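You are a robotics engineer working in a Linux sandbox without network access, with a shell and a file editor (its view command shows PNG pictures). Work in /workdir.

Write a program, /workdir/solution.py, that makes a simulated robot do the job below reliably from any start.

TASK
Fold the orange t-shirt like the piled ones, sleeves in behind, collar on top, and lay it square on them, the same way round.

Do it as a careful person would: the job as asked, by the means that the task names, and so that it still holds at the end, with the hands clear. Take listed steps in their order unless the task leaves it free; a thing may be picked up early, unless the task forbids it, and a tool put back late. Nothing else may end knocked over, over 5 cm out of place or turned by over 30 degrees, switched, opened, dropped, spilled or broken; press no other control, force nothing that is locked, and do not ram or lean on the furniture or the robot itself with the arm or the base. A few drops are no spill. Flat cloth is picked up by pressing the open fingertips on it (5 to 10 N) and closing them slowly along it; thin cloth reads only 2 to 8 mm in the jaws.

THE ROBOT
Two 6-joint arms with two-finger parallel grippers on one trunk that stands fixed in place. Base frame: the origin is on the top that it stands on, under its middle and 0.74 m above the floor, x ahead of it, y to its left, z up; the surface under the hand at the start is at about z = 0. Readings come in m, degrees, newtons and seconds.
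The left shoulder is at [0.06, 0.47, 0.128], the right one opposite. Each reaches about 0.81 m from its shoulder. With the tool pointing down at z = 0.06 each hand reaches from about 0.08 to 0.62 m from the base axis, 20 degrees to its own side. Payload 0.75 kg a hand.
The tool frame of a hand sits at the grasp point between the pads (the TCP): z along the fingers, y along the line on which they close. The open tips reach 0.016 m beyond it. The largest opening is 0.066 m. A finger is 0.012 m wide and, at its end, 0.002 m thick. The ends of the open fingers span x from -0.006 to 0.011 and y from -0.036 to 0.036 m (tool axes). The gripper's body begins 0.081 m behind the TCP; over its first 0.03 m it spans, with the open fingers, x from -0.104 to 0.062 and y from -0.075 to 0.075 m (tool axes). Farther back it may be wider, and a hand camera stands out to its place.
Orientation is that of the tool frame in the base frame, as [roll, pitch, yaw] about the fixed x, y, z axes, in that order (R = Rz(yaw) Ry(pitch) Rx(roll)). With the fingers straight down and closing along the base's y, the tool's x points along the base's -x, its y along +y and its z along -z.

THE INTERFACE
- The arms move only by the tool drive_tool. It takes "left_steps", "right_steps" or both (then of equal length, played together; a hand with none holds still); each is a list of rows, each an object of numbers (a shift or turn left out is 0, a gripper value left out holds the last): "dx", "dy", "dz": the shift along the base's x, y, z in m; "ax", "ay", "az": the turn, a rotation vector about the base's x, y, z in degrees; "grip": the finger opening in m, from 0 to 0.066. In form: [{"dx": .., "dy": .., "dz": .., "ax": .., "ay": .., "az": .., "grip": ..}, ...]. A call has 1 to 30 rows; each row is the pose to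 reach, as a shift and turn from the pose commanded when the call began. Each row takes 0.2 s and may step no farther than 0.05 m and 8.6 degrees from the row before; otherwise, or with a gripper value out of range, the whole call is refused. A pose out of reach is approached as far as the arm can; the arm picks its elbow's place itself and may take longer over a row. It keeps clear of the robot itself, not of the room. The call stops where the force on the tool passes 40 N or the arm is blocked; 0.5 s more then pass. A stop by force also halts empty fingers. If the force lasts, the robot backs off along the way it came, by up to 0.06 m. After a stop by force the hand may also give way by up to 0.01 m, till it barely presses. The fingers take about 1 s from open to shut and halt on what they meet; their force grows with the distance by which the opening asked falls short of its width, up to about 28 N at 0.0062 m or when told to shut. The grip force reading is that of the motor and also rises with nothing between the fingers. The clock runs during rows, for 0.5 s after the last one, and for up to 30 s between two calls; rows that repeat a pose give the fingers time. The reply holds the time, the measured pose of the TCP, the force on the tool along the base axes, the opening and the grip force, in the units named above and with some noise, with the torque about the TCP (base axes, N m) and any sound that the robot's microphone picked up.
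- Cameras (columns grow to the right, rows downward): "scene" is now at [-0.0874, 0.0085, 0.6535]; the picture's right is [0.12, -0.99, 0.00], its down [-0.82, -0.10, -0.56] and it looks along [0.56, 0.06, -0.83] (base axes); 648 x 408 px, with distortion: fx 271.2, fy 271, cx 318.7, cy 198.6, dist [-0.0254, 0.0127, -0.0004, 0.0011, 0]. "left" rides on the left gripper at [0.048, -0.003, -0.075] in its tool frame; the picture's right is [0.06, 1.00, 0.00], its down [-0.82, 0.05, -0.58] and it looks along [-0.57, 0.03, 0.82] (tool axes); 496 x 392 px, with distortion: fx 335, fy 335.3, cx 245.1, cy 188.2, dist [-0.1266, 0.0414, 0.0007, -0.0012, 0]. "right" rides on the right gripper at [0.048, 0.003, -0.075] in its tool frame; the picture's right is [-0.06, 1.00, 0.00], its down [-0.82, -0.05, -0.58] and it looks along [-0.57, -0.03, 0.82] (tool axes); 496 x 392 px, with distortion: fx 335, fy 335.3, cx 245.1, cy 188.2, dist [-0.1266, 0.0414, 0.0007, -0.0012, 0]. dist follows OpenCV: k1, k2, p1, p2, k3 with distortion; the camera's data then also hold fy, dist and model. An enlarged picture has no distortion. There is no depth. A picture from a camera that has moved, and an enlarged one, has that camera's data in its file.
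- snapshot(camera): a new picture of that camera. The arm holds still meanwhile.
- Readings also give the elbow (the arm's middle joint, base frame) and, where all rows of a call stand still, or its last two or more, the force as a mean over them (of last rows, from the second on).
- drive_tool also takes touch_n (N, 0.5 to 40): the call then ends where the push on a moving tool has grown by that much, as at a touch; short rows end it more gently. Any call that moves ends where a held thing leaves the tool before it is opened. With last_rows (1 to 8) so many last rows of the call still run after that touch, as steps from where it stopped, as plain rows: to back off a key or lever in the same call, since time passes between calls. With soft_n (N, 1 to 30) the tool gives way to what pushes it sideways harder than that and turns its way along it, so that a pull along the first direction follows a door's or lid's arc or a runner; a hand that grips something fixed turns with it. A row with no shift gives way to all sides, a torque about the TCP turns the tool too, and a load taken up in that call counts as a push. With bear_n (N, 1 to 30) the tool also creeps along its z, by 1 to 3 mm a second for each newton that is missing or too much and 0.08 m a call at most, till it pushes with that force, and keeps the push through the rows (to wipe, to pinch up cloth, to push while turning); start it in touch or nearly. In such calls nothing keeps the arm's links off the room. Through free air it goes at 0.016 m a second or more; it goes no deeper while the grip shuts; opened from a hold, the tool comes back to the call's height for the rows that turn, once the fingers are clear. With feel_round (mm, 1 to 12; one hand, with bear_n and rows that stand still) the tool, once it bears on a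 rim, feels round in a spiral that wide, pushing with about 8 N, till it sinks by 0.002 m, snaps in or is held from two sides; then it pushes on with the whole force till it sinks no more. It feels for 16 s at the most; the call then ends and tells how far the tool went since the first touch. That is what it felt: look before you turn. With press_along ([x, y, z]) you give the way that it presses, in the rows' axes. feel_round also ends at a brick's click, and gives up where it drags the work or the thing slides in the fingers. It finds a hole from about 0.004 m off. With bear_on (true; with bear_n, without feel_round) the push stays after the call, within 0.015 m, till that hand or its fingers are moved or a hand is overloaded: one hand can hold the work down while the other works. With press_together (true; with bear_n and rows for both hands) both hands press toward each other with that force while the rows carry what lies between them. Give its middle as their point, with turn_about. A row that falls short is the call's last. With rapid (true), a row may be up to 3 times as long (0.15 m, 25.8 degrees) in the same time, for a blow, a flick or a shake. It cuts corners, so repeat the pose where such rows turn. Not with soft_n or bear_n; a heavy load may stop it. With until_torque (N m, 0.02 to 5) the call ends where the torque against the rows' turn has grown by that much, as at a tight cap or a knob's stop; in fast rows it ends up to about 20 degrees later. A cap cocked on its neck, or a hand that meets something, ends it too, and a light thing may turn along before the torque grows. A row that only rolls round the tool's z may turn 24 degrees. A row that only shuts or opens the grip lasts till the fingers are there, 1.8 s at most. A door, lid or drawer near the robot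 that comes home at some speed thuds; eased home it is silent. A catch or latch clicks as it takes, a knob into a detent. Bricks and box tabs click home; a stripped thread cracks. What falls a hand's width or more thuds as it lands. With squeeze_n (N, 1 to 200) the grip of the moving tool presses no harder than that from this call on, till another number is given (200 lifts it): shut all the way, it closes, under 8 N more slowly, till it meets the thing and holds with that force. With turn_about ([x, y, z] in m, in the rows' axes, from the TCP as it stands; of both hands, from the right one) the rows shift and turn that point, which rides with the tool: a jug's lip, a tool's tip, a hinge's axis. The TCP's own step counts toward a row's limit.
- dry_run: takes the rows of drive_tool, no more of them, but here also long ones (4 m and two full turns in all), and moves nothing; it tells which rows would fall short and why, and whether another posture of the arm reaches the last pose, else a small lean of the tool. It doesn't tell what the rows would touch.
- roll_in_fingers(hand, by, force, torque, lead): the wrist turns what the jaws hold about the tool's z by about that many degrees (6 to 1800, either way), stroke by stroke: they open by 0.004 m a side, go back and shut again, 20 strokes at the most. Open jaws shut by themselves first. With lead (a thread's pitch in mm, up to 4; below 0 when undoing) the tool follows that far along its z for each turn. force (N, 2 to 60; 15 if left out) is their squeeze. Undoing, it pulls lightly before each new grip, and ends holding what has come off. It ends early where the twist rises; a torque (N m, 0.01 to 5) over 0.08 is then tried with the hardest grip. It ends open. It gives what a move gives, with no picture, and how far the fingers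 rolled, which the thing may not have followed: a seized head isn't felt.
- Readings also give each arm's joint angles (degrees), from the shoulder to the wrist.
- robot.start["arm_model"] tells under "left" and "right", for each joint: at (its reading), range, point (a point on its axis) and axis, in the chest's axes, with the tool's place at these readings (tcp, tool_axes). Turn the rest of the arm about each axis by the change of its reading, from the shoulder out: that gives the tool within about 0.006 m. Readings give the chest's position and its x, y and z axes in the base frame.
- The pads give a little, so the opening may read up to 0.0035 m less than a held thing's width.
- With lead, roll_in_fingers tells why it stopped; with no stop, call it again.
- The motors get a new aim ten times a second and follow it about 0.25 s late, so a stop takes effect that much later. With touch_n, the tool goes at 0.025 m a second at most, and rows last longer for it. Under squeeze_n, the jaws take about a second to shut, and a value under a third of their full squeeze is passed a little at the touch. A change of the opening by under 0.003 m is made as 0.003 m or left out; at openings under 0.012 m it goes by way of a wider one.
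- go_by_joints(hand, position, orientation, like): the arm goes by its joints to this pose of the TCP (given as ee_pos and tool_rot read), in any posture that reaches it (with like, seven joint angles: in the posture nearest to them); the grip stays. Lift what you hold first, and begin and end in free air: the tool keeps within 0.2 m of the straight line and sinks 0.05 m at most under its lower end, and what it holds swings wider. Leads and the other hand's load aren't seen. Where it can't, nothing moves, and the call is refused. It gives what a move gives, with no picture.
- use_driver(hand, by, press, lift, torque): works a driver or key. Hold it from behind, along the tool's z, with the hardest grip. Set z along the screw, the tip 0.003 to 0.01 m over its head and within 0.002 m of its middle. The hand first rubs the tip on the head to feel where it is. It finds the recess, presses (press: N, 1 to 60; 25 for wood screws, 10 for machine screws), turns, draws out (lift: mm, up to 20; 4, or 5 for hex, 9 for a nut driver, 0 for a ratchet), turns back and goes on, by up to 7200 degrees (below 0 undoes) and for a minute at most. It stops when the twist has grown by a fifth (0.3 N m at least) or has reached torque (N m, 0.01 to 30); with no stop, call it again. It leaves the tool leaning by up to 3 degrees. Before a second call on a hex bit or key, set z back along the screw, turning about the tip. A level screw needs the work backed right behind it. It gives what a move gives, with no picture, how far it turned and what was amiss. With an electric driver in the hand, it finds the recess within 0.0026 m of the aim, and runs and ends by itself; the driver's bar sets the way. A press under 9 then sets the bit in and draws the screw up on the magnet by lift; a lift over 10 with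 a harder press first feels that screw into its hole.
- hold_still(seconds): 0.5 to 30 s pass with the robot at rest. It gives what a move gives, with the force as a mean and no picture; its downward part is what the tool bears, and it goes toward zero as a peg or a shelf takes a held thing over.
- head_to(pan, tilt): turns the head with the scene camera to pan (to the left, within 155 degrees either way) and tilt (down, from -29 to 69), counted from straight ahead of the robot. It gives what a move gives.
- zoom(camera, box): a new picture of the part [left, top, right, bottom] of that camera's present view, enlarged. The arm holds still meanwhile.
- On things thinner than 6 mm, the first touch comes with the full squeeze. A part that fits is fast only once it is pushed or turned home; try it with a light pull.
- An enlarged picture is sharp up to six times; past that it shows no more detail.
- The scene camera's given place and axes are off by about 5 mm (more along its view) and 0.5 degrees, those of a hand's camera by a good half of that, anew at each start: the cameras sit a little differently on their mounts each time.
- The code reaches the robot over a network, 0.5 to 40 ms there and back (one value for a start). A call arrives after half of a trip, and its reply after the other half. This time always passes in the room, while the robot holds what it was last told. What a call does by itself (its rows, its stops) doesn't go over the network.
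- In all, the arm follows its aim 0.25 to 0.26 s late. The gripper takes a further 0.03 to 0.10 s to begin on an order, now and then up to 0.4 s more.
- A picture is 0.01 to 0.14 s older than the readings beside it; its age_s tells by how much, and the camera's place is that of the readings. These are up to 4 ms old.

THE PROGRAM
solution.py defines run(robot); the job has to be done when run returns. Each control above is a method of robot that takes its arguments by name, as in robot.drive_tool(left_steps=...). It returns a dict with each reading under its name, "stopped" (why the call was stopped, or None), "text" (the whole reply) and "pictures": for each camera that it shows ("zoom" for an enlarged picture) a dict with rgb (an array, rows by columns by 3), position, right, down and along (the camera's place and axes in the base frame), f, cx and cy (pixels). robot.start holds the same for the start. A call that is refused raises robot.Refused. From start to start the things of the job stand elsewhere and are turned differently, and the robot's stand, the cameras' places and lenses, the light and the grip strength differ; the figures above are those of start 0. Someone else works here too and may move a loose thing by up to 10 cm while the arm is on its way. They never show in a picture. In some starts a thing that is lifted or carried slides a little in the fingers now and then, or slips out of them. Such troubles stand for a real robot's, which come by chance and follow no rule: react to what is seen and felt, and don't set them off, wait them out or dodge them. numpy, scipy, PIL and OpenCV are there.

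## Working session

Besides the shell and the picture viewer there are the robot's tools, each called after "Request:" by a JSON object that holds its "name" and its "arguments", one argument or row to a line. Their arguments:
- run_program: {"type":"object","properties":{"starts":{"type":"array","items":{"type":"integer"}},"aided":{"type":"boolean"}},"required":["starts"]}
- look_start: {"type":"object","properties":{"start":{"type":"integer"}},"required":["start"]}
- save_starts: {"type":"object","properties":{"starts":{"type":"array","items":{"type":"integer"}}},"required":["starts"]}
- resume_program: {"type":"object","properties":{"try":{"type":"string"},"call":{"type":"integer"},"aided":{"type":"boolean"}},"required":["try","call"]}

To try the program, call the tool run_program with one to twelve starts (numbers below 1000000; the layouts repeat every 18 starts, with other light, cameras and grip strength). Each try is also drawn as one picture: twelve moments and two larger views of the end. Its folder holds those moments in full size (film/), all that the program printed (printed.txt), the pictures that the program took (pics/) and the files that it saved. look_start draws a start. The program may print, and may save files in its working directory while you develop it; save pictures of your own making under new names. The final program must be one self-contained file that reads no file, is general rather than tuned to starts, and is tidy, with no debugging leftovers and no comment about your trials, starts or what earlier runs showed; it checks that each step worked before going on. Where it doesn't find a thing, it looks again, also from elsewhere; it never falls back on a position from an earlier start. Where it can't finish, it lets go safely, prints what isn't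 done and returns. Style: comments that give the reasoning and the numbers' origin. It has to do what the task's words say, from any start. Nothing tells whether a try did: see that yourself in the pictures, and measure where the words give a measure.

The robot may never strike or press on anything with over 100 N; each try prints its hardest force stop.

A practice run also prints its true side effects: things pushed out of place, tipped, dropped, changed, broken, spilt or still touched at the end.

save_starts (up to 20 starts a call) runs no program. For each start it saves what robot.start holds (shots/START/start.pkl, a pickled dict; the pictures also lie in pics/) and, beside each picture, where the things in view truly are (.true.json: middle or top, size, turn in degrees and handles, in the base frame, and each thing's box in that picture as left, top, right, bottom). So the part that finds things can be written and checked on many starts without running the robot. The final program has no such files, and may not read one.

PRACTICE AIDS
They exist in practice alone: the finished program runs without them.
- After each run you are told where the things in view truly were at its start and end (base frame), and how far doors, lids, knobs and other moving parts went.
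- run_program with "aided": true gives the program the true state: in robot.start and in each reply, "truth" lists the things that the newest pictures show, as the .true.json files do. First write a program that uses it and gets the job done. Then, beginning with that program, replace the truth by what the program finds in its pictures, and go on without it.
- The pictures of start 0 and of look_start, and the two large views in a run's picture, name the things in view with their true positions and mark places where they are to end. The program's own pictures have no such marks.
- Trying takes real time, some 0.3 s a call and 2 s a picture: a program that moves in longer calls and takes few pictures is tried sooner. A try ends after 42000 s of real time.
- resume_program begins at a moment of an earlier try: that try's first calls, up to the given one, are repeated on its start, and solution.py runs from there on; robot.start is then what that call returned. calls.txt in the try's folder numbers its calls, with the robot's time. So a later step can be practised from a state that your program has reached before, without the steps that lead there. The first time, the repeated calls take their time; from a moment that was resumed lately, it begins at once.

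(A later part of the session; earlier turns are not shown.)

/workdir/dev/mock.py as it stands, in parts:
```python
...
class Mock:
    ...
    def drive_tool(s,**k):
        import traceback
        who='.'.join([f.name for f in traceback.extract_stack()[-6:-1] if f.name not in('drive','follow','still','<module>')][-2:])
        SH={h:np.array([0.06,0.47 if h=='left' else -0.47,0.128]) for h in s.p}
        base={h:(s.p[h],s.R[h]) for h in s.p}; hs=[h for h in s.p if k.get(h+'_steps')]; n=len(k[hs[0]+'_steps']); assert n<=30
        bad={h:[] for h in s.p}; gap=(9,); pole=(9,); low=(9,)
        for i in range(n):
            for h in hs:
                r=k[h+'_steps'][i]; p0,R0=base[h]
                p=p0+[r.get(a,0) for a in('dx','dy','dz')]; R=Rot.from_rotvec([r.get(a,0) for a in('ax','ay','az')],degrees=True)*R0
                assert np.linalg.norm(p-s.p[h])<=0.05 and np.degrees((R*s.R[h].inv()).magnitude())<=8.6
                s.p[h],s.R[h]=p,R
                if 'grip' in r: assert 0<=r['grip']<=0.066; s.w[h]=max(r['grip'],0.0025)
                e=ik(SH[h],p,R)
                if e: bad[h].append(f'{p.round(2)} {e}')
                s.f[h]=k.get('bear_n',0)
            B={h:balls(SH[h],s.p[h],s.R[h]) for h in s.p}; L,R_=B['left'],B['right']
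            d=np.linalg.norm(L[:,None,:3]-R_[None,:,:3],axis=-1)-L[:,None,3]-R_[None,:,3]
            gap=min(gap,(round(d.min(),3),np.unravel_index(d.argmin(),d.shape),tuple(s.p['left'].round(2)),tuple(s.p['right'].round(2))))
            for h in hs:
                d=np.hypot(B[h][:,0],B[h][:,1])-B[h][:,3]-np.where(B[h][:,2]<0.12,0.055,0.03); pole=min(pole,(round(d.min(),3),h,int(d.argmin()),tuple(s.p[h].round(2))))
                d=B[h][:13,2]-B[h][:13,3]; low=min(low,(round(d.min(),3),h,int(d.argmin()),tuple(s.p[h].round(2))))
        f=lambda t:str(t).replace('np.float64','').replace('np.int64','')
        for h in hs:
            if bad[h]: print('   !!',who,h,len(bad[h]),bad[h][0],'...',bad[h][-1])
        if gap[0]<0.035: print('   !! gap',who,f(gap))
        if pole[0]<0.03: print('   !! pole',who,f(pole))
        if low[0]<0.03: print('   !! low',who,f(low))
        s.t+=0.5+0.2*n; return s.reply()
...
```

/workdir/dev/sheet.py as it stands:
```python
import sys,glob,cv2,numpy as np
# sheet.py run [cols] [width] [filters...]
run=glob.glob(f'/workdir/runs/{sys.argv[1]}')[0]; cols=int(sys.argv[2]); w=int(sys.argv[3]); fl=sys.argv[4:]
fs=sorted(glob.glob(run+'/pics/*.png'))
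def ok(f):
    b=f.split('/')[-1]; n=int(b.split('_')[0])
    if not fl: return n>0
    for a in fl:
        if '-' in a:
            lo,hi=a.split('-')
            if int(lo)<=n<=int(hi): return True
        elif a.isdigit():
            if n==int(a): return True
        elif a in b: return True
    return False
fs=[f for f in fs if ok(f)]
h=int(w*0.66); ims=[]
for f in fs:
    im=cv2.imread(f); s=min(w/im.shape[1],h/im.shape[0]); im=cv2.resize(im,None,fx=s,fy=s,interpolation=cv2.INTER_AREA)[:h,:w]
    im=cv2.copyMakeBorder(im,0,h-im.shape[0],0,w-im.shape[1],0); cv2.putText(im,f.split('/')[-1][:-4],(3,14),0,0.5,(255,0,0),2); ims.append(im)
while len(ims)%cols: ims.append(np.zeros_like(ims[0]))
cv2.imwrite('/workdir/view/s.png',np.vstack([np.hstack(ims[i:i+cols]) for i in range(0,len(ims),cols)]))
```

```bash
cd /workdir; for d in runs/010_* runs/012_*; do echo "== $d $(head -1 $d/log.txt | grep -o "'s': [0-9.]*")"; grep -E '^Shape|sticks|  more|  flap' $d/log.txt | sed 's/np.float64//g; s/array//g' | cut -c1-210; done
```

```text
== runs/010_start0 
Shape Frame([0.365 0.025], 0.7) length 0.693 widths 0.450 0.405 collar->low 0.189 ->high 0.260 notch 0.018 area 0.291
  sleeve sticks out 0.03883856913217027 at 0.10391207955877058
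== runs/010_start1 
Shape Frame([0.366 0.017], 0.8) length 0.691 widths 0.426 0.400 collar->low 0.169 ->high 0.257 notch 0.019 area 0.294
  sleeve sticks out 0.046861278275605274 at 0.21627128923883254
Shape Frame([0.372 0.013], -1.2) length 0.690 widths 0.394 0.414 collar->low 0.134 ->high 0.260 notch 0.019 area 0.286
  sleeve sticks out -0.0 at 0.6976271914098147
  flap {'left': ([ 0.16458518, -0.07952472]), 'right': ([ 0.11595695, -0.61327049])} {'left': (-126.32350796512463), 'right': 0.0}
  more {'left': 0.0, 'right': -0.02}
Shape Frame([0.302 0.012], -0.4) length 0.692 widths 0.274 0.272 collar->low 0.138 ->high 0.136 notch 0.018 area 0.186
Shape Frame([0.325 0.261], -3.7) length 0.686 widths 0.273 0.273 collar->low 0.138 ->high 0.135 notch 0.016 area 0.184
== runs/010_start10 
Shape Frame([0.36  0.041], 1.2) length 0.686 widths 0.433 0.376 collar->low 0.180 ->high 0.253 notch 0.020 area 0.276
  sleeve sticks out 0.049248369940733776 at 0.22738439305695157
Shape Frame([0.366 0.036], -1.6) length 0.685 widths 0.386 0.387 collar->low 0.129 ->high 0.257 notch 0.020 area 0.268
  sleeve sticks out 0.00126376914970384 at 0.16498477881479323
  flap {'left': ([ 0.16374871, -0.09160743]), 'right': ([ 0.09050415, -0.63160485])} {'left': (-126.20924071690177), 'right': 0.0}
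  more {'left': 0.0, 'right': 0.0003665638666332828}
Shape Frame([0.314 0.033], 0.7) length 0.686 widths 0.275 0.291 collar->low 0.132 ->high 0.143 notch 0.017 area 0.193
Shape Frame([0.326 0.256], -3.8) length 0.688 widths 0.281 0.287 collar->low 0.130 ->high 0.151 notch 0.018 area 0.193
== runs/010_start11 
== runs/010_start17 
== runs/010_start2 
Shape Frame([0.357 0.025], -0.6) length 0.682 widths 0.429 0.386 collar->low 0.167 ->high 0.262 notch 0.018 area 0.286
  sleeve sticks out 0.04890600753548243 at 0.20823691511384057
Shape Frame([0.363 0.022], -2.8) length 0.680 widths 0.398 0.402 collar->low 0.137 ->high 0.261 notch 0.019 area 0.279
  sleeve sticks out 0.002626998054513987 at 0.08092916893440649
  flap {'left': ([ 0.16631304, -0.07219611]), 'right': ([ 0.12339793, -0.62162289])} {'left': (-125.89334483427041), 'right': 0.0}
  more {'left': 0.0, 'right': -0.02}
Shape Frame([0.288 0.019], -0.4) length 0.683 widths 0.252 0.266 collar->low 0.136 ->high 0.116 notch 0.017 area 0.173
Shape Frame([0.323 0.256], -3.8) length 0.686 widths 0.256 0.266 collar->low 0.142 ->high 0.114 notch 0.017 area 0.175
== runs/010_start3 
Shape Frame([0.354 0.026], 1.2) length 0.693 widths 0.427 0.383 collar->low 0.172 ->high 0.256 notch 0.019 area 0.284
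  sleeve sticks out 0.053968780657001635 at 0.22225699224809303
Shape Frame([0.36  0.022], -0.4) length 0.694 widths 0.399 0.390 collar->low 0.145 ->high 0.253 notch 0.019 area 0.276
  sleeve sticks out 0.006806407053948582 at 0.3005354258157802
  flap {'left': ([ 0.15858153, -0.11216234]), 'right': ([ 0.10062094, -0.63945511])} {'left': (-89.71062574076336), 'right': 0.0}
  more {'left': 0.0, 'right': -0.018549500406215}
Shape Frame([0.306 0.018], 1.9) length 0.696 widths 0.285 0.287 collar->low 0.145 ->high 0.139 notch 0.019 area 0.196
Shape Frame([0.323 0.247], -3.5) length 0.659 widths 0.279 0.282 collar->low 0.111 ->high 0.168 notch 0.012 area 0.185
Shape Frame([0.322 0.011], -1.9) length 0.337 widths 0.274 0.308 collar->low 0.134 ->high 0.140 notch 0.013 area 0.096
Shape Frame([0.391 0.195], 68.0) length 0.349 widths 0.284 0.294 collar->low 0.148 ->high 0.136 notch 0.015 area 0.099
Shape Frame([0.391 0.195], 68.0) length 0.349 widths 0.283 0.294 collar->low 0.147 ->high 0.136 notch 0.015 area 0.099
== runs/010_start4 
Shape Frame([0.372 0.03 ], 0.7) length 0.688 widths 0.414 0.387 collar->low 0.164 ->high 0.250 notch 0.018 area 0.278
  sleeve sticks out 0.021962724666455324 at 0.1042739624382879
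== runs/010_start6 
Shape Frame([0.363 0.014], 0.3) length 0.675 widths 0.416 0.369 collar->low 0.155 ->high 0.261 notch 0.017 area 0.272
  sleeve sticks out 0.05423415331408022 at 0.18151270184756294
Shape Frame([0.368 0.01 ], -1.5) length 0.675 widths 0.388 0.379 collar->low 0.129 ->high 0.259 notch 0.018 area 0.266
  sleeve sticks out 0.014669878619631474 at 0.042913379343790414
== runs/010_start7 
== runs/010_start8 
Shape Frame([0.354 0.024], -0.3) length 0.683 widths 0.398 0.380 collar->low 0.146 ->high 0.252 notch 0.020 area 0.276
  sleeve sticks out 0.043384822030766455 at 0.23184693817577662
Shape Frame([0.359 0.021], -1.5) length 0.681 widths 0.376 0.387 collar->low 0.124 ->high 0.252 notch 0.020 area 0.269
  sleeve sticks out 0.000696263382908661 at 0.2855233802030015
  flap {'left': ([ 0.16012352, -0.08427931]), 'right': ([ 0.11520766, -0.62494631])} {'left': (-115.99452514868557), 'right': 0.0}
  more {'left': 0.0, 'right': -0.02}
Shape Frame([0.293 0.018], -0.1) length 0.686 widths 0.268 0.260 collar->low 0.131 ->high 0.137 notch 0.020 area 0.177
Shape Frame([0.323 0.255], -4.0) length 0.685 widths 0.263 0.262 collar->low 0.128 ->high 0.135 notch 0.019 area 0.177
== runs/010_start9 
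Shape Frame([0.358 0.047], 0.9) length 0.685 widths 0.399 0.360 collar->low 0.148 ->high 0.251 notch 0.019 area 0.269
  sleeve sticks out 0.05695833256271268 at 0.21670503208933
Shape Frame([0.365 0.043], -1.2) length 0.685 widths 0.366 0.370 collar->low 0.116 ->high 0.250 notch 0.019 area 0.261
  sleeve sticks out 0.0 at 0.6947076573745297
  flap {'left': ([ 0.14801299, -0.10358777]), 'right': ([ 0.091203  , -0.62491029])} {'left': (-128.25765550664994), 'right': 0.0}
  more {'left': 0.0, 'right': -0.02}
Shape Frame([0.309 0.035], 1.6) length 0.688 widths 0.262 0.275 collar->low 0.120 ->high 0.143 notch 0.019 area 0.181
Shape Frame([0.324 0.244], -3.2) length 0.688 widths 0.262 0.273 collar->low 0.116 ->high 0.146 notch 0.019 area 0.179
Shape Frame([ 0.327 -0.016], -0.6) length 0.338 widths 0.271 0.278 collar->low 0.123 ->high 0.147 notch 0.014 area 0.090
Shape Frame([0.391 0.185], 65.7) length 0.350 widths 0.278 0.260 collar->low 0.127 ->high 0.151 notch 0.017 area 0.091
Shape Frame([0.391 0.185], 65.6) length 0.350 widths 0.278 0.262 collar->low 0.127 ->high 0.150 notch 0.017 area 0.091
== runs/012_start0 's': 0.16
Shape Frame([0.377 0.029], -0.1) length 0.609 widths 0.421 0.403 collar->low 0.217 ->high 0.205 notch 0.005 area 0.258
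== runs/012_start1 's': 0.16
Shape Frame([0.373 0.016], 0.6) length 0.600 widths 0.411 0.425 collar->low 0.111 ->high 0.300 notch 0.002 area 0.257
== runs/012_start10 's': 0
Shape Frame([0.366 0.017], 0.2) length 0.661 widths 0.433 0.385 collar->low 0.172 ->high 0.262 notch 0.031 area 0.272
  sleeve sticks out 0.051064760089579254 at 0.15191619732548517
Shape Frame([0.371 0.014], -1.3) length 0.660 widths 0.413 0.392 collar->low 0.154 ->high 0.259 notch 0.033 area 0.266
  sleeve sticks out 0.010367129906816791 at 0.17874721164047438
  flap {'left': ([ 0.16929802, -0.0832908 ]), 'right': ([ 0.0925087 , -0.60226463])} {'left': (-128.16195646873064), 'right': 0.0} {'left': (0.2871451097051778), 'right': 0.28}
  more {'left': 0.09840978058964434, 'right': 0.05550522112196844}
Shape Frame([0.312 0.011], 0.2) length 0.663 widths 0.297 0.277 collar->low 0.149 ->high 0.148 notch 0.033 area 0.186
Shape Frame([0.326 0.284], -3.5) length 0.664 widths 0.287 0.272 collar->low 0.144 ->high 0.143 notch 0.034 area 0.182
Shape Frame([ 0.315 -0.075], -8.2) length 0.336 widths 0.283 0.297 collar->low 0.137 ->high 0.147 notch 0.031 area 0.093
Shape Frame([0.321 0.25 ], 13.8) length 0.335 widths 0.284 0.300 collar->low 0.138 ->high 0.146 notch 0.031 area 0.093
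== runs/012_start13 's': 0.06
Shape Frame([0.363 0.011], -0.6) length 0.655 widths 0.416 0.405 collar->low 0.124 ->high 0.292 notch 0.020 area 0.278
  sleeve sticks out 0.019591671100324354 at 0.08200537028329646
  flap {'left': ([ 0.15832501, -0.03773779]), 'right': ([ 0.12858794, -0.59953714])} {'left': (-127.48434066015096), 'right': 0.0} {'left': (0.27215692702450167), 'right': 0.28}
  more {'left': 0.05911947928432992, 'right': 0.048833333333333284}
Shape Frame([0.29  0.005], 1.2) length 0.662 widths 0.279 0.274 collar->low 0.116 ->high 0.163 notch 0.022 area 0.180
Shape Frame([0.32  0.261], -2.8) length 0.649 widths 0.288 0.268 collar->low 0.122 ->high 0.166 notch 0.020 area 0.177
Shape Frame([ 0.304 -0.033], 2.9) length 0.359 widths 0.290 0.293 collar->low 0.149 ->high 0.142 notch 0.017 area 0.099
== runs/012_start17 's': 0.06
Shape Frame([0.377 0.026], 0.4) length 0.695 widths 0.403 0.411 collar->low 0.149 ->high 0.253 notch 0.020 area 0.290
  sleeve sticks out 0.005778651305693032 at 0.12829525704359404
  flap {'left': ([ 0.17490545, -0.07977098]), 'right': ([ 0.12501683, -0.62044482])} {'left': (-131.5509409678353), 'right': 0.0} {'left': (0.2846092703088444), 'right': 0.28}
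  more {'left': 0.01638585498670664, 'right': 0.05843956043956022}
Shape Frame([0.311 0.026], 0.3) length 0.697 widths 0.299 0.278 collar->low 0.150 ->high 0.149 notch 0.021 area 0.198
Shape Frame([0.332 0.291], -3.0) length 0.655 widths 0.293 0.277 collar->low 0.143 ->high 0.150 notch 0.010 area 0.188
Shape Frame([ 0.332 -0.033], -0.3) length 0.358 widths 0.305 0.289 collar->low 0.162 ->high 0.143 notch 0.019 area 0.102
Shape Frame([0.319 0.257], 13.6) length 0.358 widths 0.302 0.289 collar->low 0.153 ->high 0.149 notch 0.019 area 0.101
== runs/012_start2 's': 0
== runs/012_start3 's': 0.16
== runs/012_start4 's': 0
Shape Frame([0.378 0.029], 2.1) length 0.689 widths 0.412 0.398 collar->low 0.158 ->high 0.254 notch 0.019 area 0.282
  sleeve sticks out 0.011424996241420368 at 0.1293899275198507
  flap {'left': ([ 0.1763436 , -0.09176486]), 'right': ([ 0.09914094, -0.6263542 ])} {'left': (-95.44627695369707), 'right': 0.0} {'left': (0.2888971204797891), 'right': 0.28}
  more {'left': 0.05869906858547069, 'right': 0.059484564875557325}
Shape Frame([0.315 0.022], 4.0) length 0.692 widths 0.290 0.280 collar->low 0.159 ->high 0.131 notch 0.019 area 0.193
Shape Frame([0.324 0.294], -2.2) length 0.681 widths 0.294 0.277 collar->low 0.161 ->high 0.133 notch 0.018 area 0.189
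Shape Frame([ 0.311 -0.028], 2.2) length 0.348 widths 0.293 0.327 collar->low 0.163 ->high 0.130 notch 0.018 area 0.101
Shape Frame([0.311 0.25 ], 14.5) length 0.343 widths 0.295 0.327 collar->low 0.163 ->high 0.132 notch 0.019 area 0.100
== runs/012_start5 's': 0.16
== runs/012_start6 's': 0.16
Shape Frame([0.367 0.015], -1.5) length 0.612 widths 0.409 0.404 collar->low 0.122 ->high 0.288 notch 0.024 area 0.251
== runs/012_start8 's': 0.1
== runs/012_start9 's': 0.16
Shape Frame([0.368 0.056], -0.9) length 0.676 widths 0.382 0.394 collar->low 0.139 ->high 0.243 notch 0.027 area 0.269
  sleeve sticks out -0.0 at 0.6812941211357162
  flap {'left': ([ 0.17029776, -0.07670157]), 'right': ([ 0.10140319, -0.61549035])} {'left': (-131.0077482827734), 'right': 0.0} {'left': (0.2795516725622308), 'right': 0.28}
  more {'left': 0.03730568167384596, 'right': 0.02874188998589533}
Shape Frame([0.312 0.055], -0.9) length 0.685 widths 0.299 0.278 collar->low 0.138 ->high 0.161 notch 0.028 area 0.193
Shape Frame([0.328 0.273], -2.6) length 0.676 widths 0.299 0.277 collar->low 0.134 ->high 0.165 notch 0.022 area 0.192
Shape Frame([ 0.335 -0.034], -3.7) length 0.360 widths 0.300 0.300 collar->low 0.143 ->high 0.157 notch 0.023 area 0.103
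Shape Frame([0.32  0.245], 13.8) length 0.356 widths 0.302 0.296 collar->low 0.137 ->high 0.165 notch 0.023 area 0.102
```

```bash
cd /workdir; python dev/sheet.py 012_start17 3 648 42 46 48 53 76 83; cp view/s.png view/s1.png;  python dev/sheet.py 012_start13 3 648 40-60; ls runs/012_start13/pics/*scene.png | xargs -n1 basename | tr '\n' ' '
```

```text
000_scene.png 003_scene.png 005_scene.png 013_scene.png 022_scene.png 040_scene.png 042_scene.png 046_scene.png 048_scene.png 053_scene.png 075_scene.png 076_scene.png 078_scene.png 083_scene.png 092_scene.png 113_scene.png 114_scene.png 116_scene.png 120_scene.png 128_scene.png 140_scene.png 143_scene.png 152_scene.png 163_scene.png 175_scene.png 187_scene.png 196_scene.png 
```

View /workdir/view/s1.png

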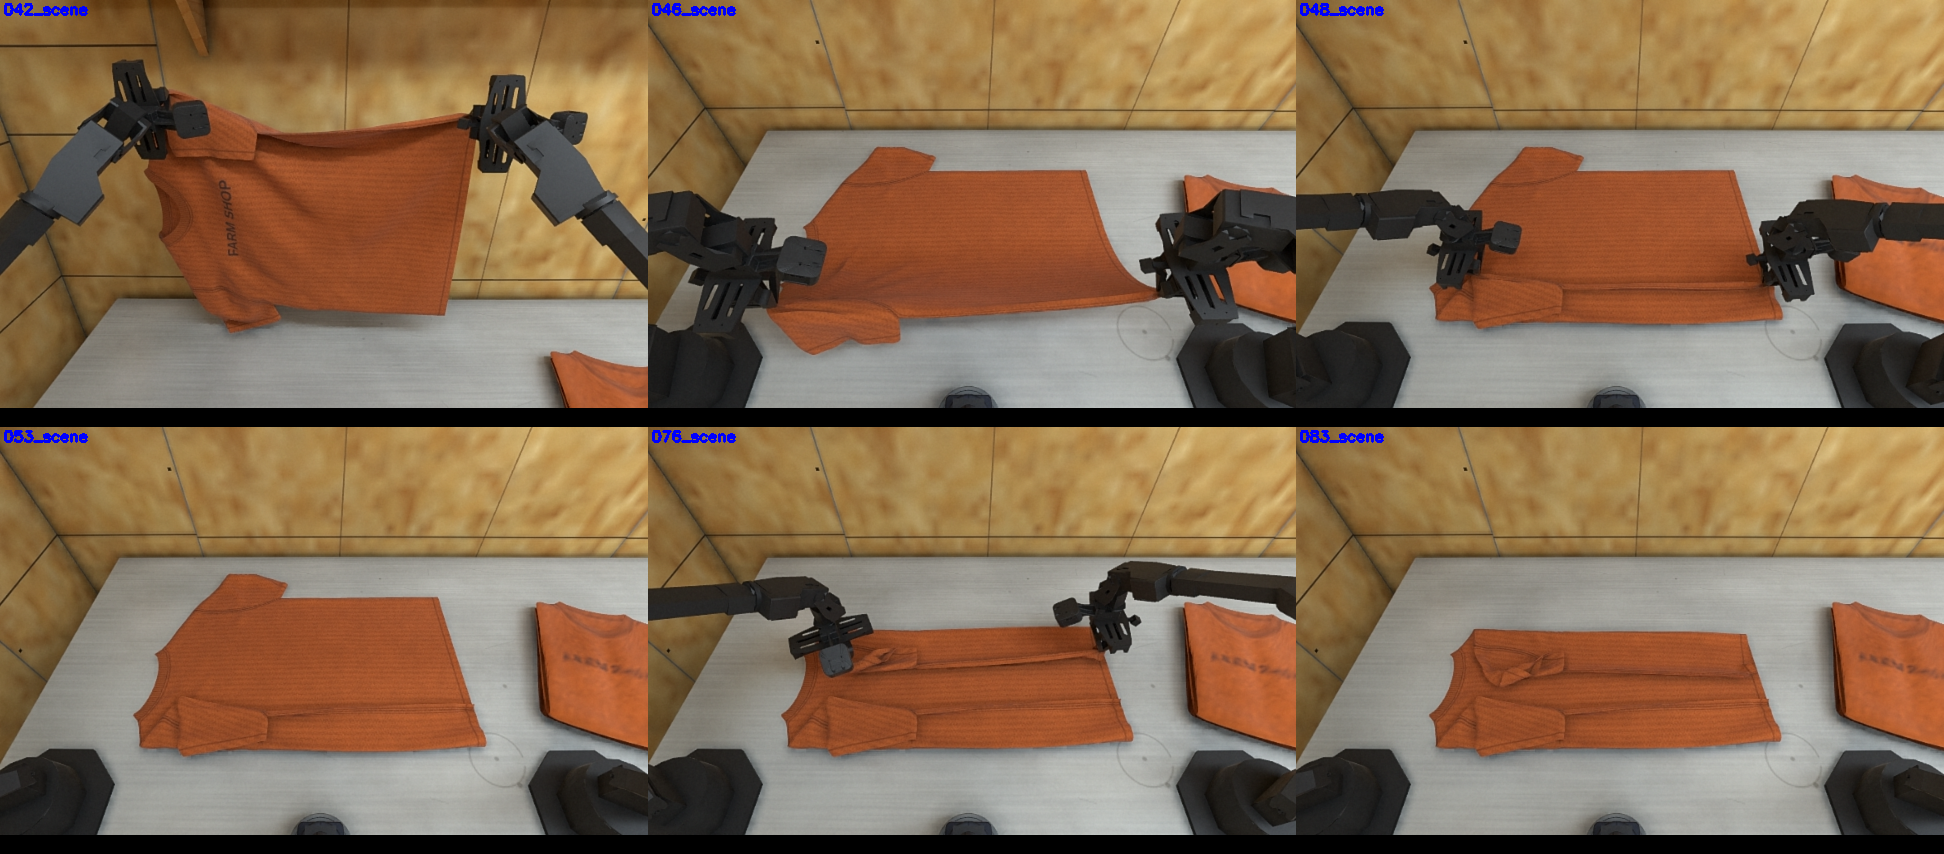

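```bash
cd /workdir; sed -n '/def pinch/,/raise Failed/p' dev/sol_010.py; sed -n '/def grasp/,/raise Failed/p' dev/sol_010.py; for d in runs/010_* runs/012_start{2,4,10,13,17}; do echo "== $d"; grep -E 'pinch' $d/log.txt | sed -E 's/^ *[0-9]+ //; s/ +/ /g; s/t=[0-9.]+ \([0-9]+s\)//' | cut -c1-70 | tr '\n' ';' | sed 's/first_side.pinch//g; s/pinch.bear/b/g'; echo; done
```

```text
    def grasp(self, grips, yaws, force=5):
        arms = self.arms
        opening = min(0.064, max(g.deep for g in grips.values()) + 0.018)
        spot = lambda h, p: p + (opening / 2 - grips[h].deep) * grips[h].out
        rot = {h: arms.touching(h, spot(h, g.point), yaws[h]) for h, g in grips.items()}
        view = {h: self.viewing(spot(h, g.point), 0.04, rot[h]) for h, g in grips.items()}
        arms.follow([{h: self.tcp(view[h], 0.08, rot[h]) for h in grips},
                     {h: self.tcp(view[h], 0.04, rot[h]) for h in grips}], speed=0.24, grip=opening)
        points = {h: self.aim(h, g) for h, g in grips.items()}
        arms.follow([{h: self.tcp(spot(h, points[h]), 0.03, rot[h]) for h in grips}], speed=0.1)
        arms.follow([{h: self.tcp(spot(h, points[h]), 0.004, rot[h]) for h in grips}], speed=0.1)
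        self.bear(grips, force, 4)
        arms.still(grips, [{'grip': 0.0}], bear_n=force, press_along=[0, 0, -1])
        for h in grips:
            self.picture(h)
        if any(arms.width(h) < 0.0008 for h in grips):
            raise Failed('missed')
== runs/010_start0
{'pinch_n': 2.0, 'pinch_w': 0.04, 'b': True, 'stop': 0.14, 'f; pinch 2.0 0.0031;
== runs/010_start1
{'pinch_n': 2.0, 'pinch_w': 0.04, 'b': False, 'stop': 0.14, '; pinch 2.0 0.0035;
== runs/010_start10
{'pinch_n': 2.0, 'pinch_w': 0.04, 'b': True, 'stop': 0.14, 'f; pinch 2.0 0.0035;
== runs/010_start11
{'pinch_n': 2.0, 'pinch_w': 0.04, 'b': True, 'stop': 0.18, 'f;
== runs/010_start17
{'pinch_n': 2.0, 'pinch_w': 0.04, 'b': False, 'stop': 0.14, '; pinch 2.0 0.0046;
== runs/010_start2
{'pinch_n': 2.0, 'pinch_w': 0.04, 'b': False, 'stop': 0.14, '; pinch 2.0 0.0; pinch 3.0 0.005; pinch 2.0 0.0034;
== runs/010_start3
{'pinch_n': 2.0, 'pinch_w': 0.04, 'b': False, 'stop': 0.14, '; pinch 2.0 0.0042;
== runs/010_start4
{'pinch_n': 2.0, 'pinch_w': 0.04, 'b': True, 'stop': 0.14, 'f; pinch 2.0 0.0041;
== runs/010_start6
{'pinch_n': 2.0, 'pinch_w': 0.04, 'b': False, 'stop': 0.14, '; pinch 2.0 0.0042;
== runs/010_start7
{'pinch_n': 2.0, 'pinch_w': 0.04, 'b': True, 'stop': 0.14, 'f; arms.still(['left'], [{'grip': 0.0}], **(dict(bear_n=force, press_alo;
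== runs/010_start8
{'pinch_n': 2.0, 'pinch_w': 0.04, 'b': False, 'stop': 0.18, '; pinch 2.0 0.0029;
== runs/010_start9
{'pinch_n': 2.0, 'pinch_w': 0.04, 'b': False, 'stop': 0.14, '; pinch 2.0 0.0046;
== runs/012_start2
  L [310 32 66] Fz -1.3 w 39.8/0 ;  L [318 26 35] Fz 1.4 w 39.8/0 ;b  L [318 26 26] Fz 0.9 w 39.8/0 ;b  L [318 26 23] Fz 2.8 w 39.8/0 ;  L [318 26 21] Fz 3.2 w 20.2/0 ;  L [318 26 21] Fz 4.1 w 2.6/5 ; pinch 2.0 0.0026;
== runs/012_start4
  L [308 39 67] Fz 0.2 w 40.3/0 ;  L [318 29 32] Fz 0.6 w 40.3/0 ;b  L [319 28 26] Fz 1.9 w 40.3/0 ;  L [319 28 24] Fz 2.5 w 18.1/0 ;  L [320 28 24] Fz 3.7 w 3.0/14 ; pinch 2.0 0.003;
== runs/012_start10
  L [312 33 65] Fz -0.2 w 40.0/0 ;  L [320 27 33] Fz 0.9 w 40.0/0 ;b  L [320 26 25] Fz 1.4 w 40.0/0 ;  L [320 27 23] Fz 2.5 w 18.1/1 ;  L [320 27 23] Fz 2.4 w 2.2/26 ; pinch 2.0 0.0022;
== runs/012_start13
  L [324 -36 64] Fz 0.1 w 40.5/0 ;  L [327 -42 32] Fz 1.1 w 40.5/0 ;b  L [327 -42 25] Fz 4.7 w 39.4/0 ;  L [328 -41 24] Fz 4.6 w 19.7/0 ;  L [328 -40 24] Fz 3.2 w 2.0/33 ; pinch 2.0 0.002;
== runs/012_start17
  L [335 -46 61] Fz -0.3 w 40.3/0 ;  L [335 -48 26] Fz -0.1 w 40.3/0 ;b  L [336 -49 23] Fz 5.1 w 40.3/0 ;  L [337 -49 22] Fz 9.1 w 19.0/1 ;  L [338 -48 22] Fz 6.6 w 4.2/9 ; pinch 2.0 0.0042;
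```

```bash
cd /workdir; sed -n '/def first_side/,/fold = /p' dev/sol_010.py; grep -v '^      >' runs/010_start9/log.txt | sed -n '12,36p' | cut -c1-140; tail -5 runs/010_start7/log.txt | cut -c1-300;  tail -5 runs/010_start11/log.txt | cut -c1-300; for s in 13 17 10 4; do cp runs/012_start$s/pics/$(ls runs/012_start$s/pics | grep -E '^02[0-3]_left.png' | head -1) view/p$s.png; done; python - <<'E'
import cv2,numpy as np,glob
a=[cv2.imread(f'/workdir/view/p{s}.png') for s in (13,17,10,4)]
b=[cv2.resize(cv2.imread(sorted(glob.glob(f'/workdir/runs/012_start{s}/pics/04[23]_scene.png'))[0])[30:380,60:550],(496,354)) for s in (13,17,10,4)]
cv2.imwrite('/workdir/view/s.png',np.vstack([np.hstack(a),np.hstack(b)]))
E
```

```text
    def first_side(self):
        arms = self.arms
        loose = self.loose_shirt()
        self.slide(loose, Frame((0.30, 0.02), -19), {'left': (0.037, 0.38), 'right': (0.035, 0.019)}, loose.angle)
        loose = self.loose_shirt()
        self.take_shoulder(loose)
        self.carry([arms.shifted(['left'], 0.06 * UP), {'left': (arms.pos('left') + [0, 0.12, 0.15], pointing(loose.angle - 21))}])
        self.grasp({'right': Grip(loose.world((0.045, -0.094)), unit(loose.angle - 96), unit(loose.angle - 6))}, {'right': loose.angle - 6})
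        fold = 0.165
 11   [scene]
loose Frame([0.308 0.01 ], -16.7) 1.0
 12 first_side.take_shoulder t=21.0 (549s) L [319  33  67] Fz -0.4 w 39.8/0 
 13 first_side.take_shoulder t=22.0 (555s) L [322  27  35] Fz 1.5 w 39.8/0 
 14 take_shoulder.bear     t=23.7 (697s) L [322  27  25] Fz 0.7 w 39.8/0 
 15 take_shoulder.bear     t=24.9 (774s) L [322  26  23] Fz 1.7 w 39.8/0 
 16 first_side.take_shoulder t=30.4 (1309s) L [322  26  21] Fz 2.0 w 4.6/7 
 17   [left]
  pinch 2.0 0.0046
 18 first_side.carry       t=32.6 (1469s) L [325 143 164] Fz 0.0 w 4.3/7 
 19   [scene]
 20 first_side.grasp       t=35.6 (1624s) R [308 -81  57] Fz 1.1 w 43.7/0 
 21   [right]
  aim right -0.007000000000000041 0.01799999999999996
 22 first_side.grasp       t=36.6 (1687s) R [326 -87  41] Fz 0.6 w 43.7/0 
 23 first_side.grasp       t=37.5 (1755s) R [332 -79  24] Fz 1.3 w 43.7/0 
 24 grasp.bear             t=38.9 (1816s) R [333 -77  17] Fz 13.4 w 43.1/0 
 25 grasp.bear             t=40.0 (1868s) R [333 -78  17] Fz 7.7 w 43.9/1 
 26 first_side.grasp       t=41.4 (1941s) R [332 -78  18] Fz 4.6 w 3.4/26 
 27   [right]
 28 first_side.carry       t=47.2 (2170s) L [572 297 554] Fz -3.0 w 4.0/6 | R [ 573 -298  582] Fz -3.4 w 3.1/26 
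 29   [scene]
 30 first_side.carry       t=51.5 (2380s) L [180 311 167] Fz 0.3 w 3.8/6 | R [ 144 -311  166] Fz 0.6 w 3.0/26 
 31   [scene]
 32 first_side.carry       t=53.1 (2464s) L [199 307  38] Fz 0.5 w 3.8/5 | R [ 229 -306   35] Fz 0.4 w 3.0/26 
Refused: the controller broke the call off; the robot may have moved

 17   [scene]
loose Frame([0.3   0.007], -18.5) 1.0
 12 first_side.take_shoulder t=20.6 (549s) L [312  32  65] Fz 0.0 w 40.3/0 
 13 first_side.take_shoulder t=21.5 (556s) L [314  23  34] Fz 1.2 w 40.3/0 
 14 take_shoulder.bear     t=23.2 (661s) L [314  23  24] Fz 0.9 w 40.3/0 
 15 take_shoulder.bear     t=24.4 (730s) L [314  23  21] Fz 1.8 w 40.3/0 
```

View /workdir/view/s.png

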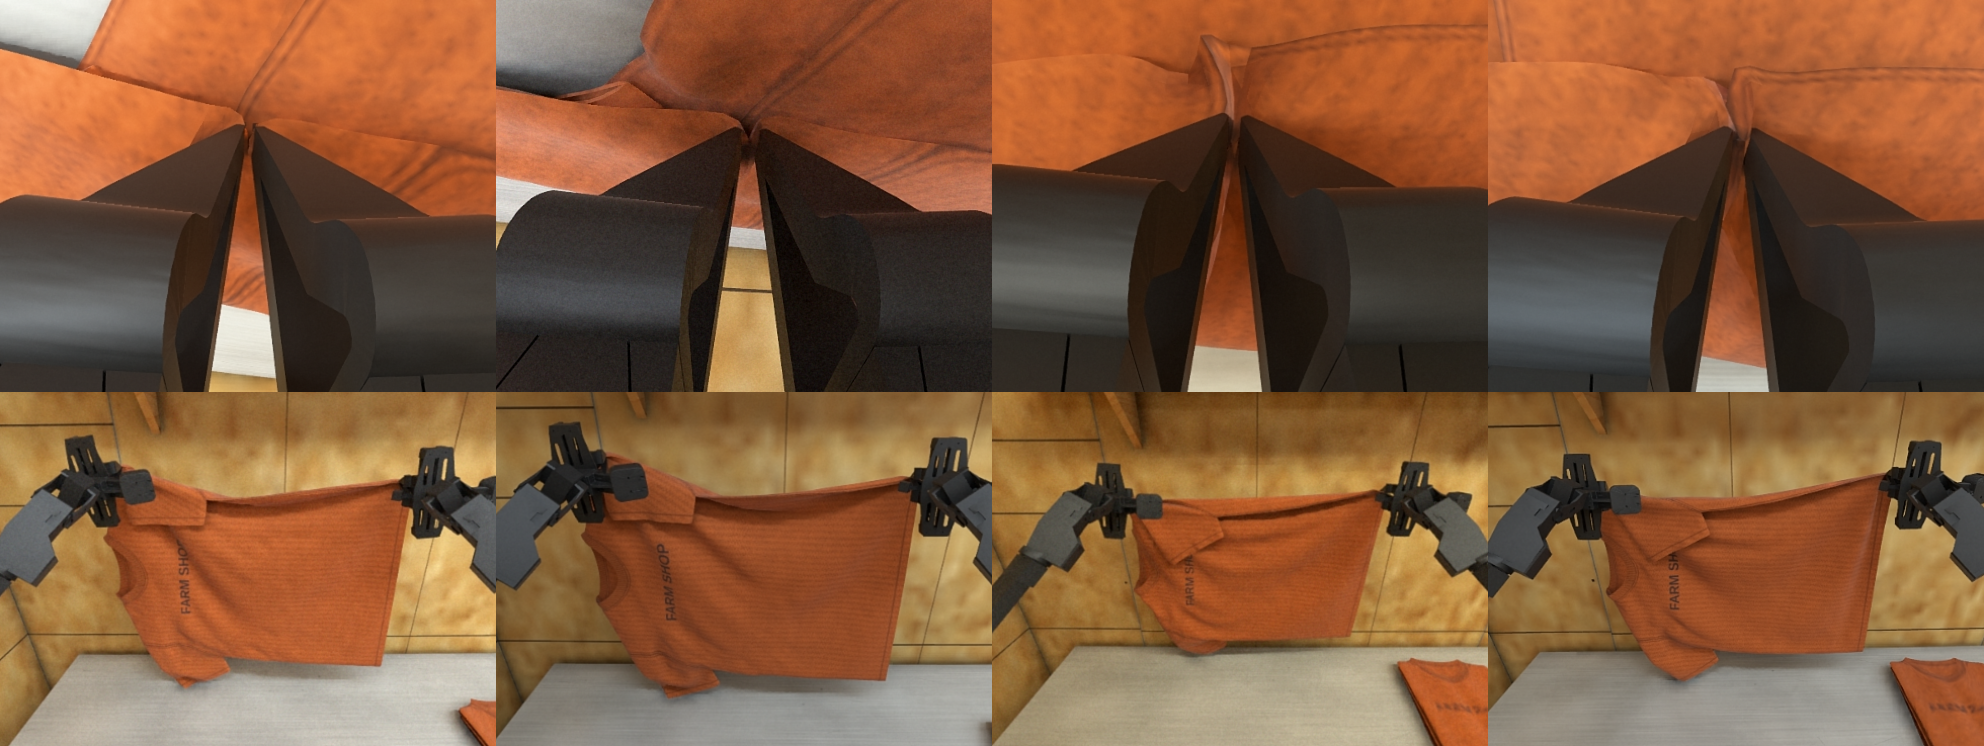

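```bash
cd /workdir; python - <<'E'
import cv2,numpy as np,glob,re
ims=[]
for s in (13,17,10,4):
    fs=sorted(glob.glob(f'runs/012_start{s}/pics/*_scene.png'))
    fs=[f for f in fs if 44<=int(f.split('/')[-1][:3])<=56][:3]
    ims.append(np.hstack([cv2.resize(cv2.imread(f)[120:360,70:380],None,fx=2,fy=2,interpolation=cv2.INTER_CUBIC) for f in fs]))
cv2.imwrite('view/s.png',np.vstack(ims))
E
```

```text
(no output)
```

View /workdir/view/s.png

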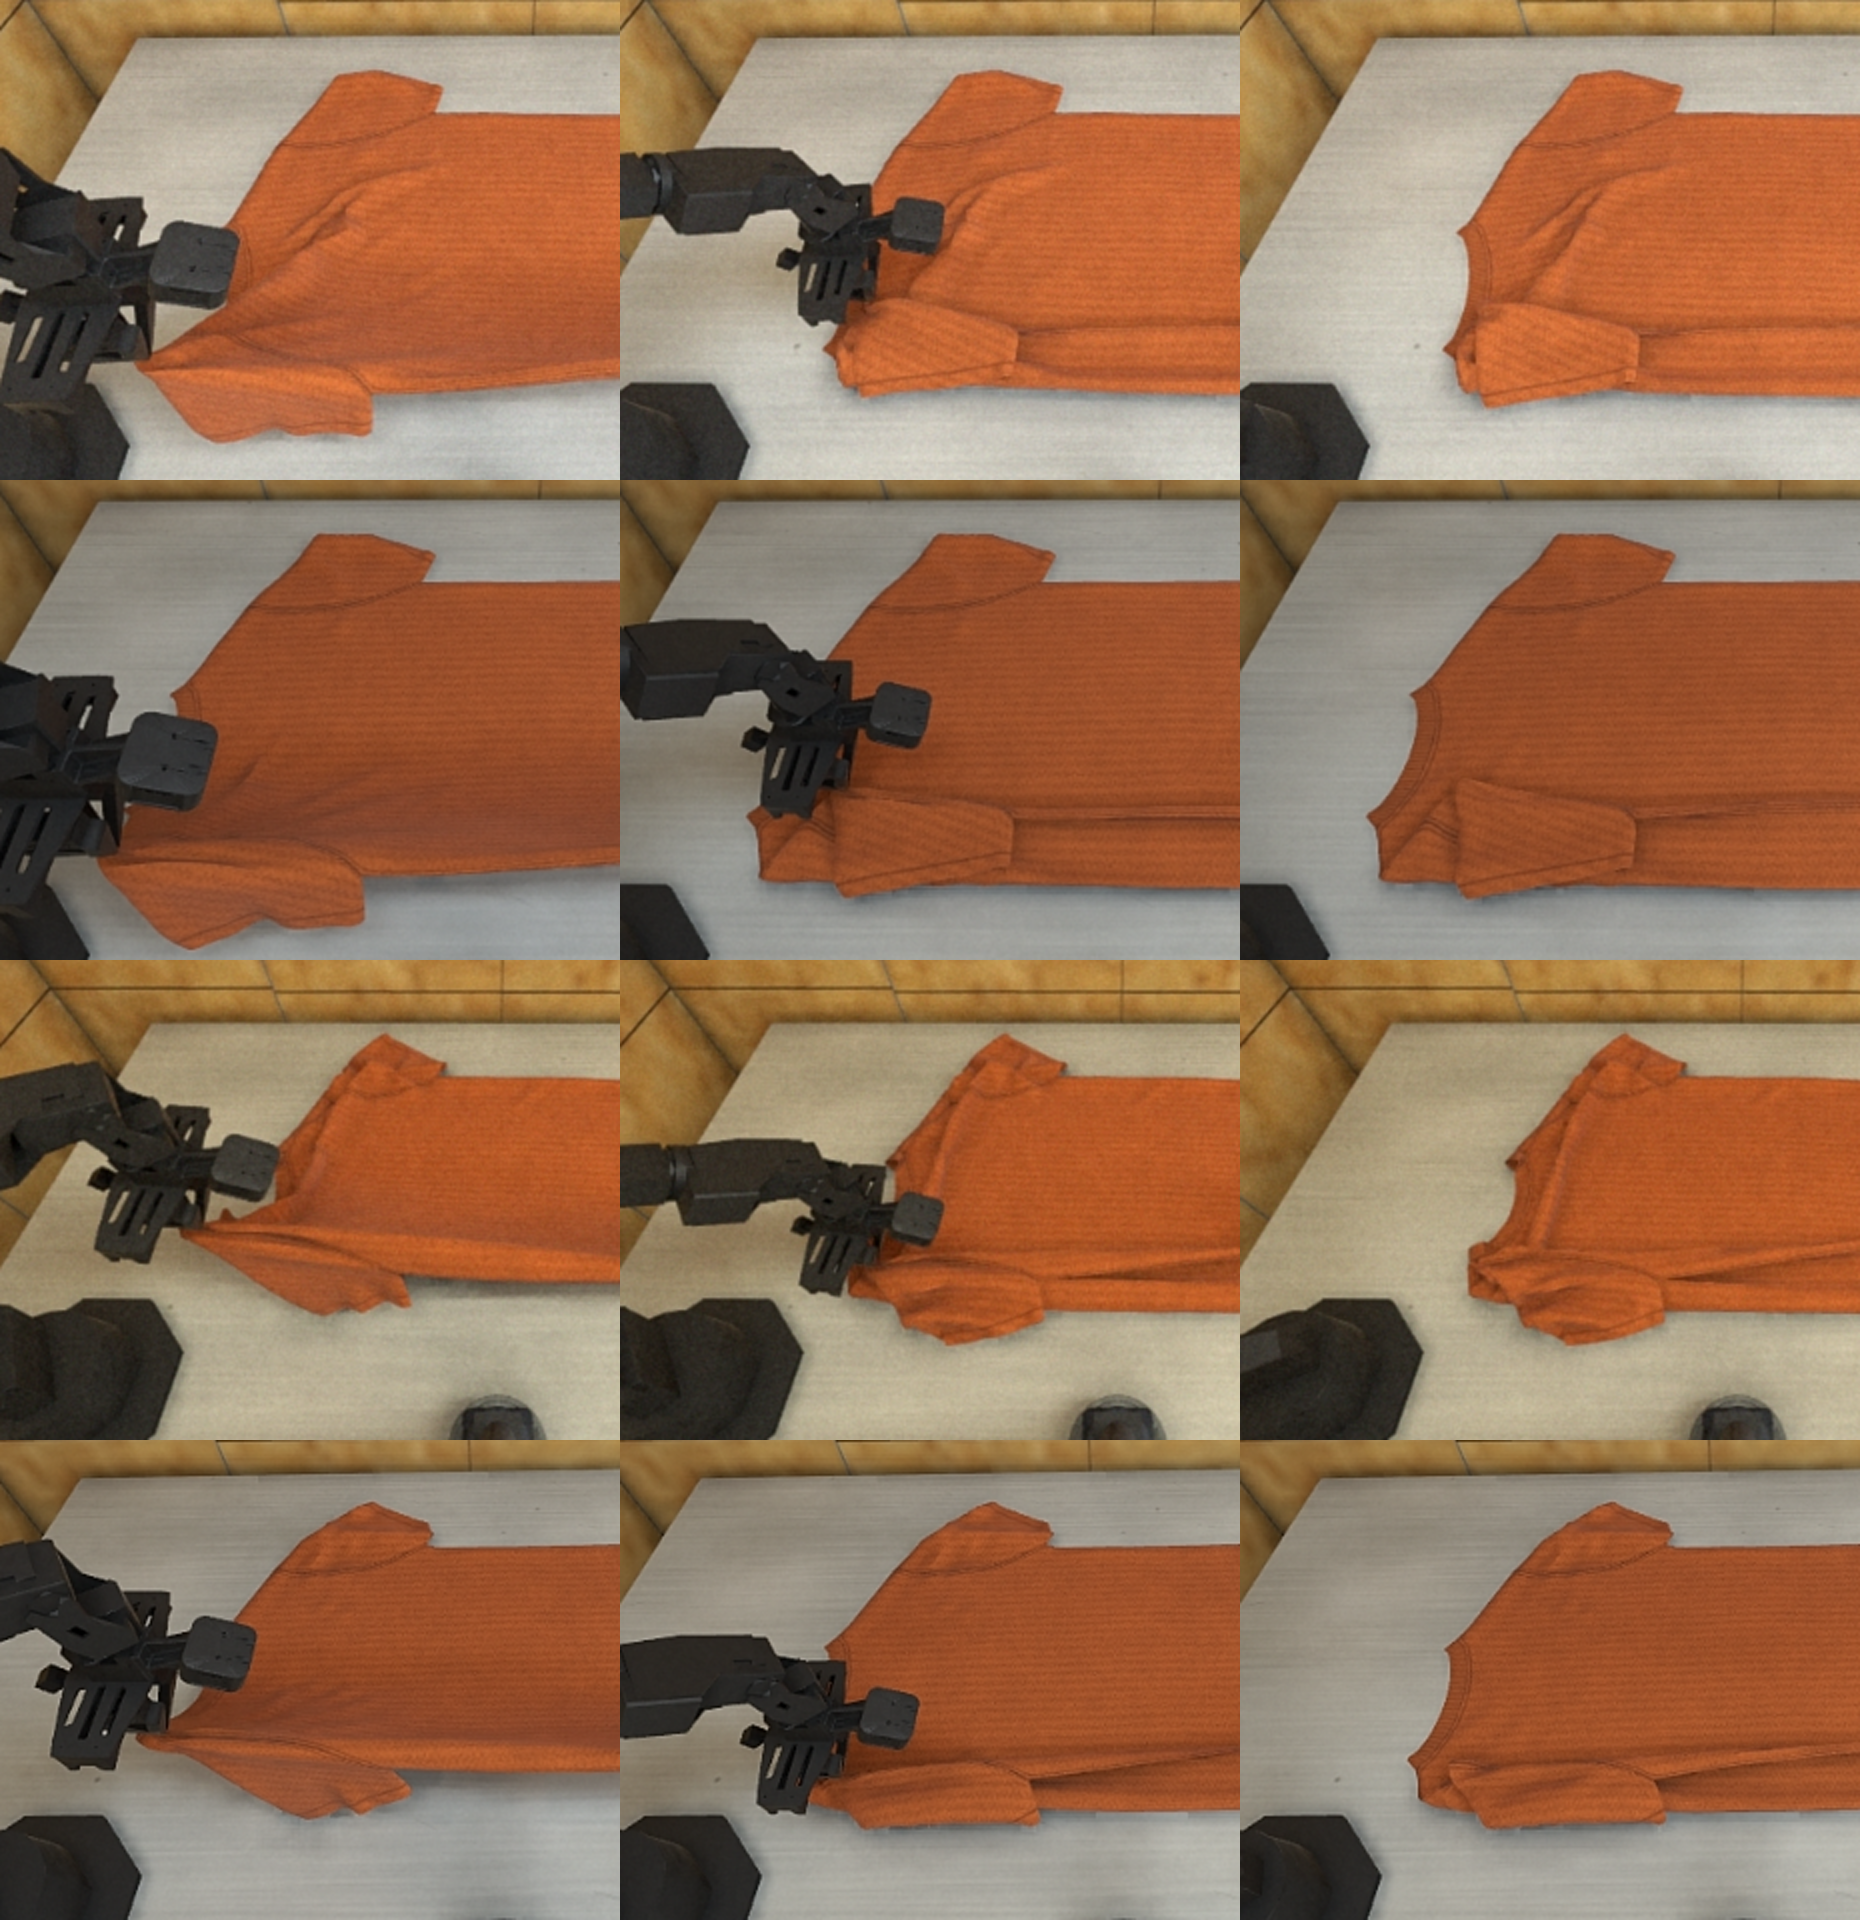

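```bash
cd /workdir; python - <<'E'
import cv2,numpy as np,glob,re
ims=[]
for d in sorted(glob.glob('runs/010_*')+glob.glob('runs/012_*')):
    L=open(d+'/log.txt').read().split('\n'); fs=[f for f in sorted(glob.glob(d+'/pics/*_scene.png'))][1:]
    k=-1; seen=False
    for i,l in enumerate(L):
        if 'second_side.park' in l: seen=True
        if '[scene]' in l:
            k+=1
            if seen:
                im=cv2.resize(cv2.imread(fs[k])[160:350,110:360],None,fx=1.9,fy=1.9,interpolation=cv2.INTER_CUBIC); cv2.putText(im,d[5:],(3,14),0,0.5,(255,0,0),2); ims.append(im); break
while len(ims)%4: ims.append(ims[0]*0)
cv2.imwrite('view/s.png',np.vstack([np.hstack(ims[i:i+4]) for i in range(0,len(ims),4)]))
E
grep -h -o "'far_u': [0-9.]*" runs/010_start{1,10,2,3,8,9}/log.txt
```

```text
'far_u': 0.31
'far_u': 0.31
'far_u': 0.31
'far_u': 0.31
'far_u': 0.31
'far_u': 0.31
```

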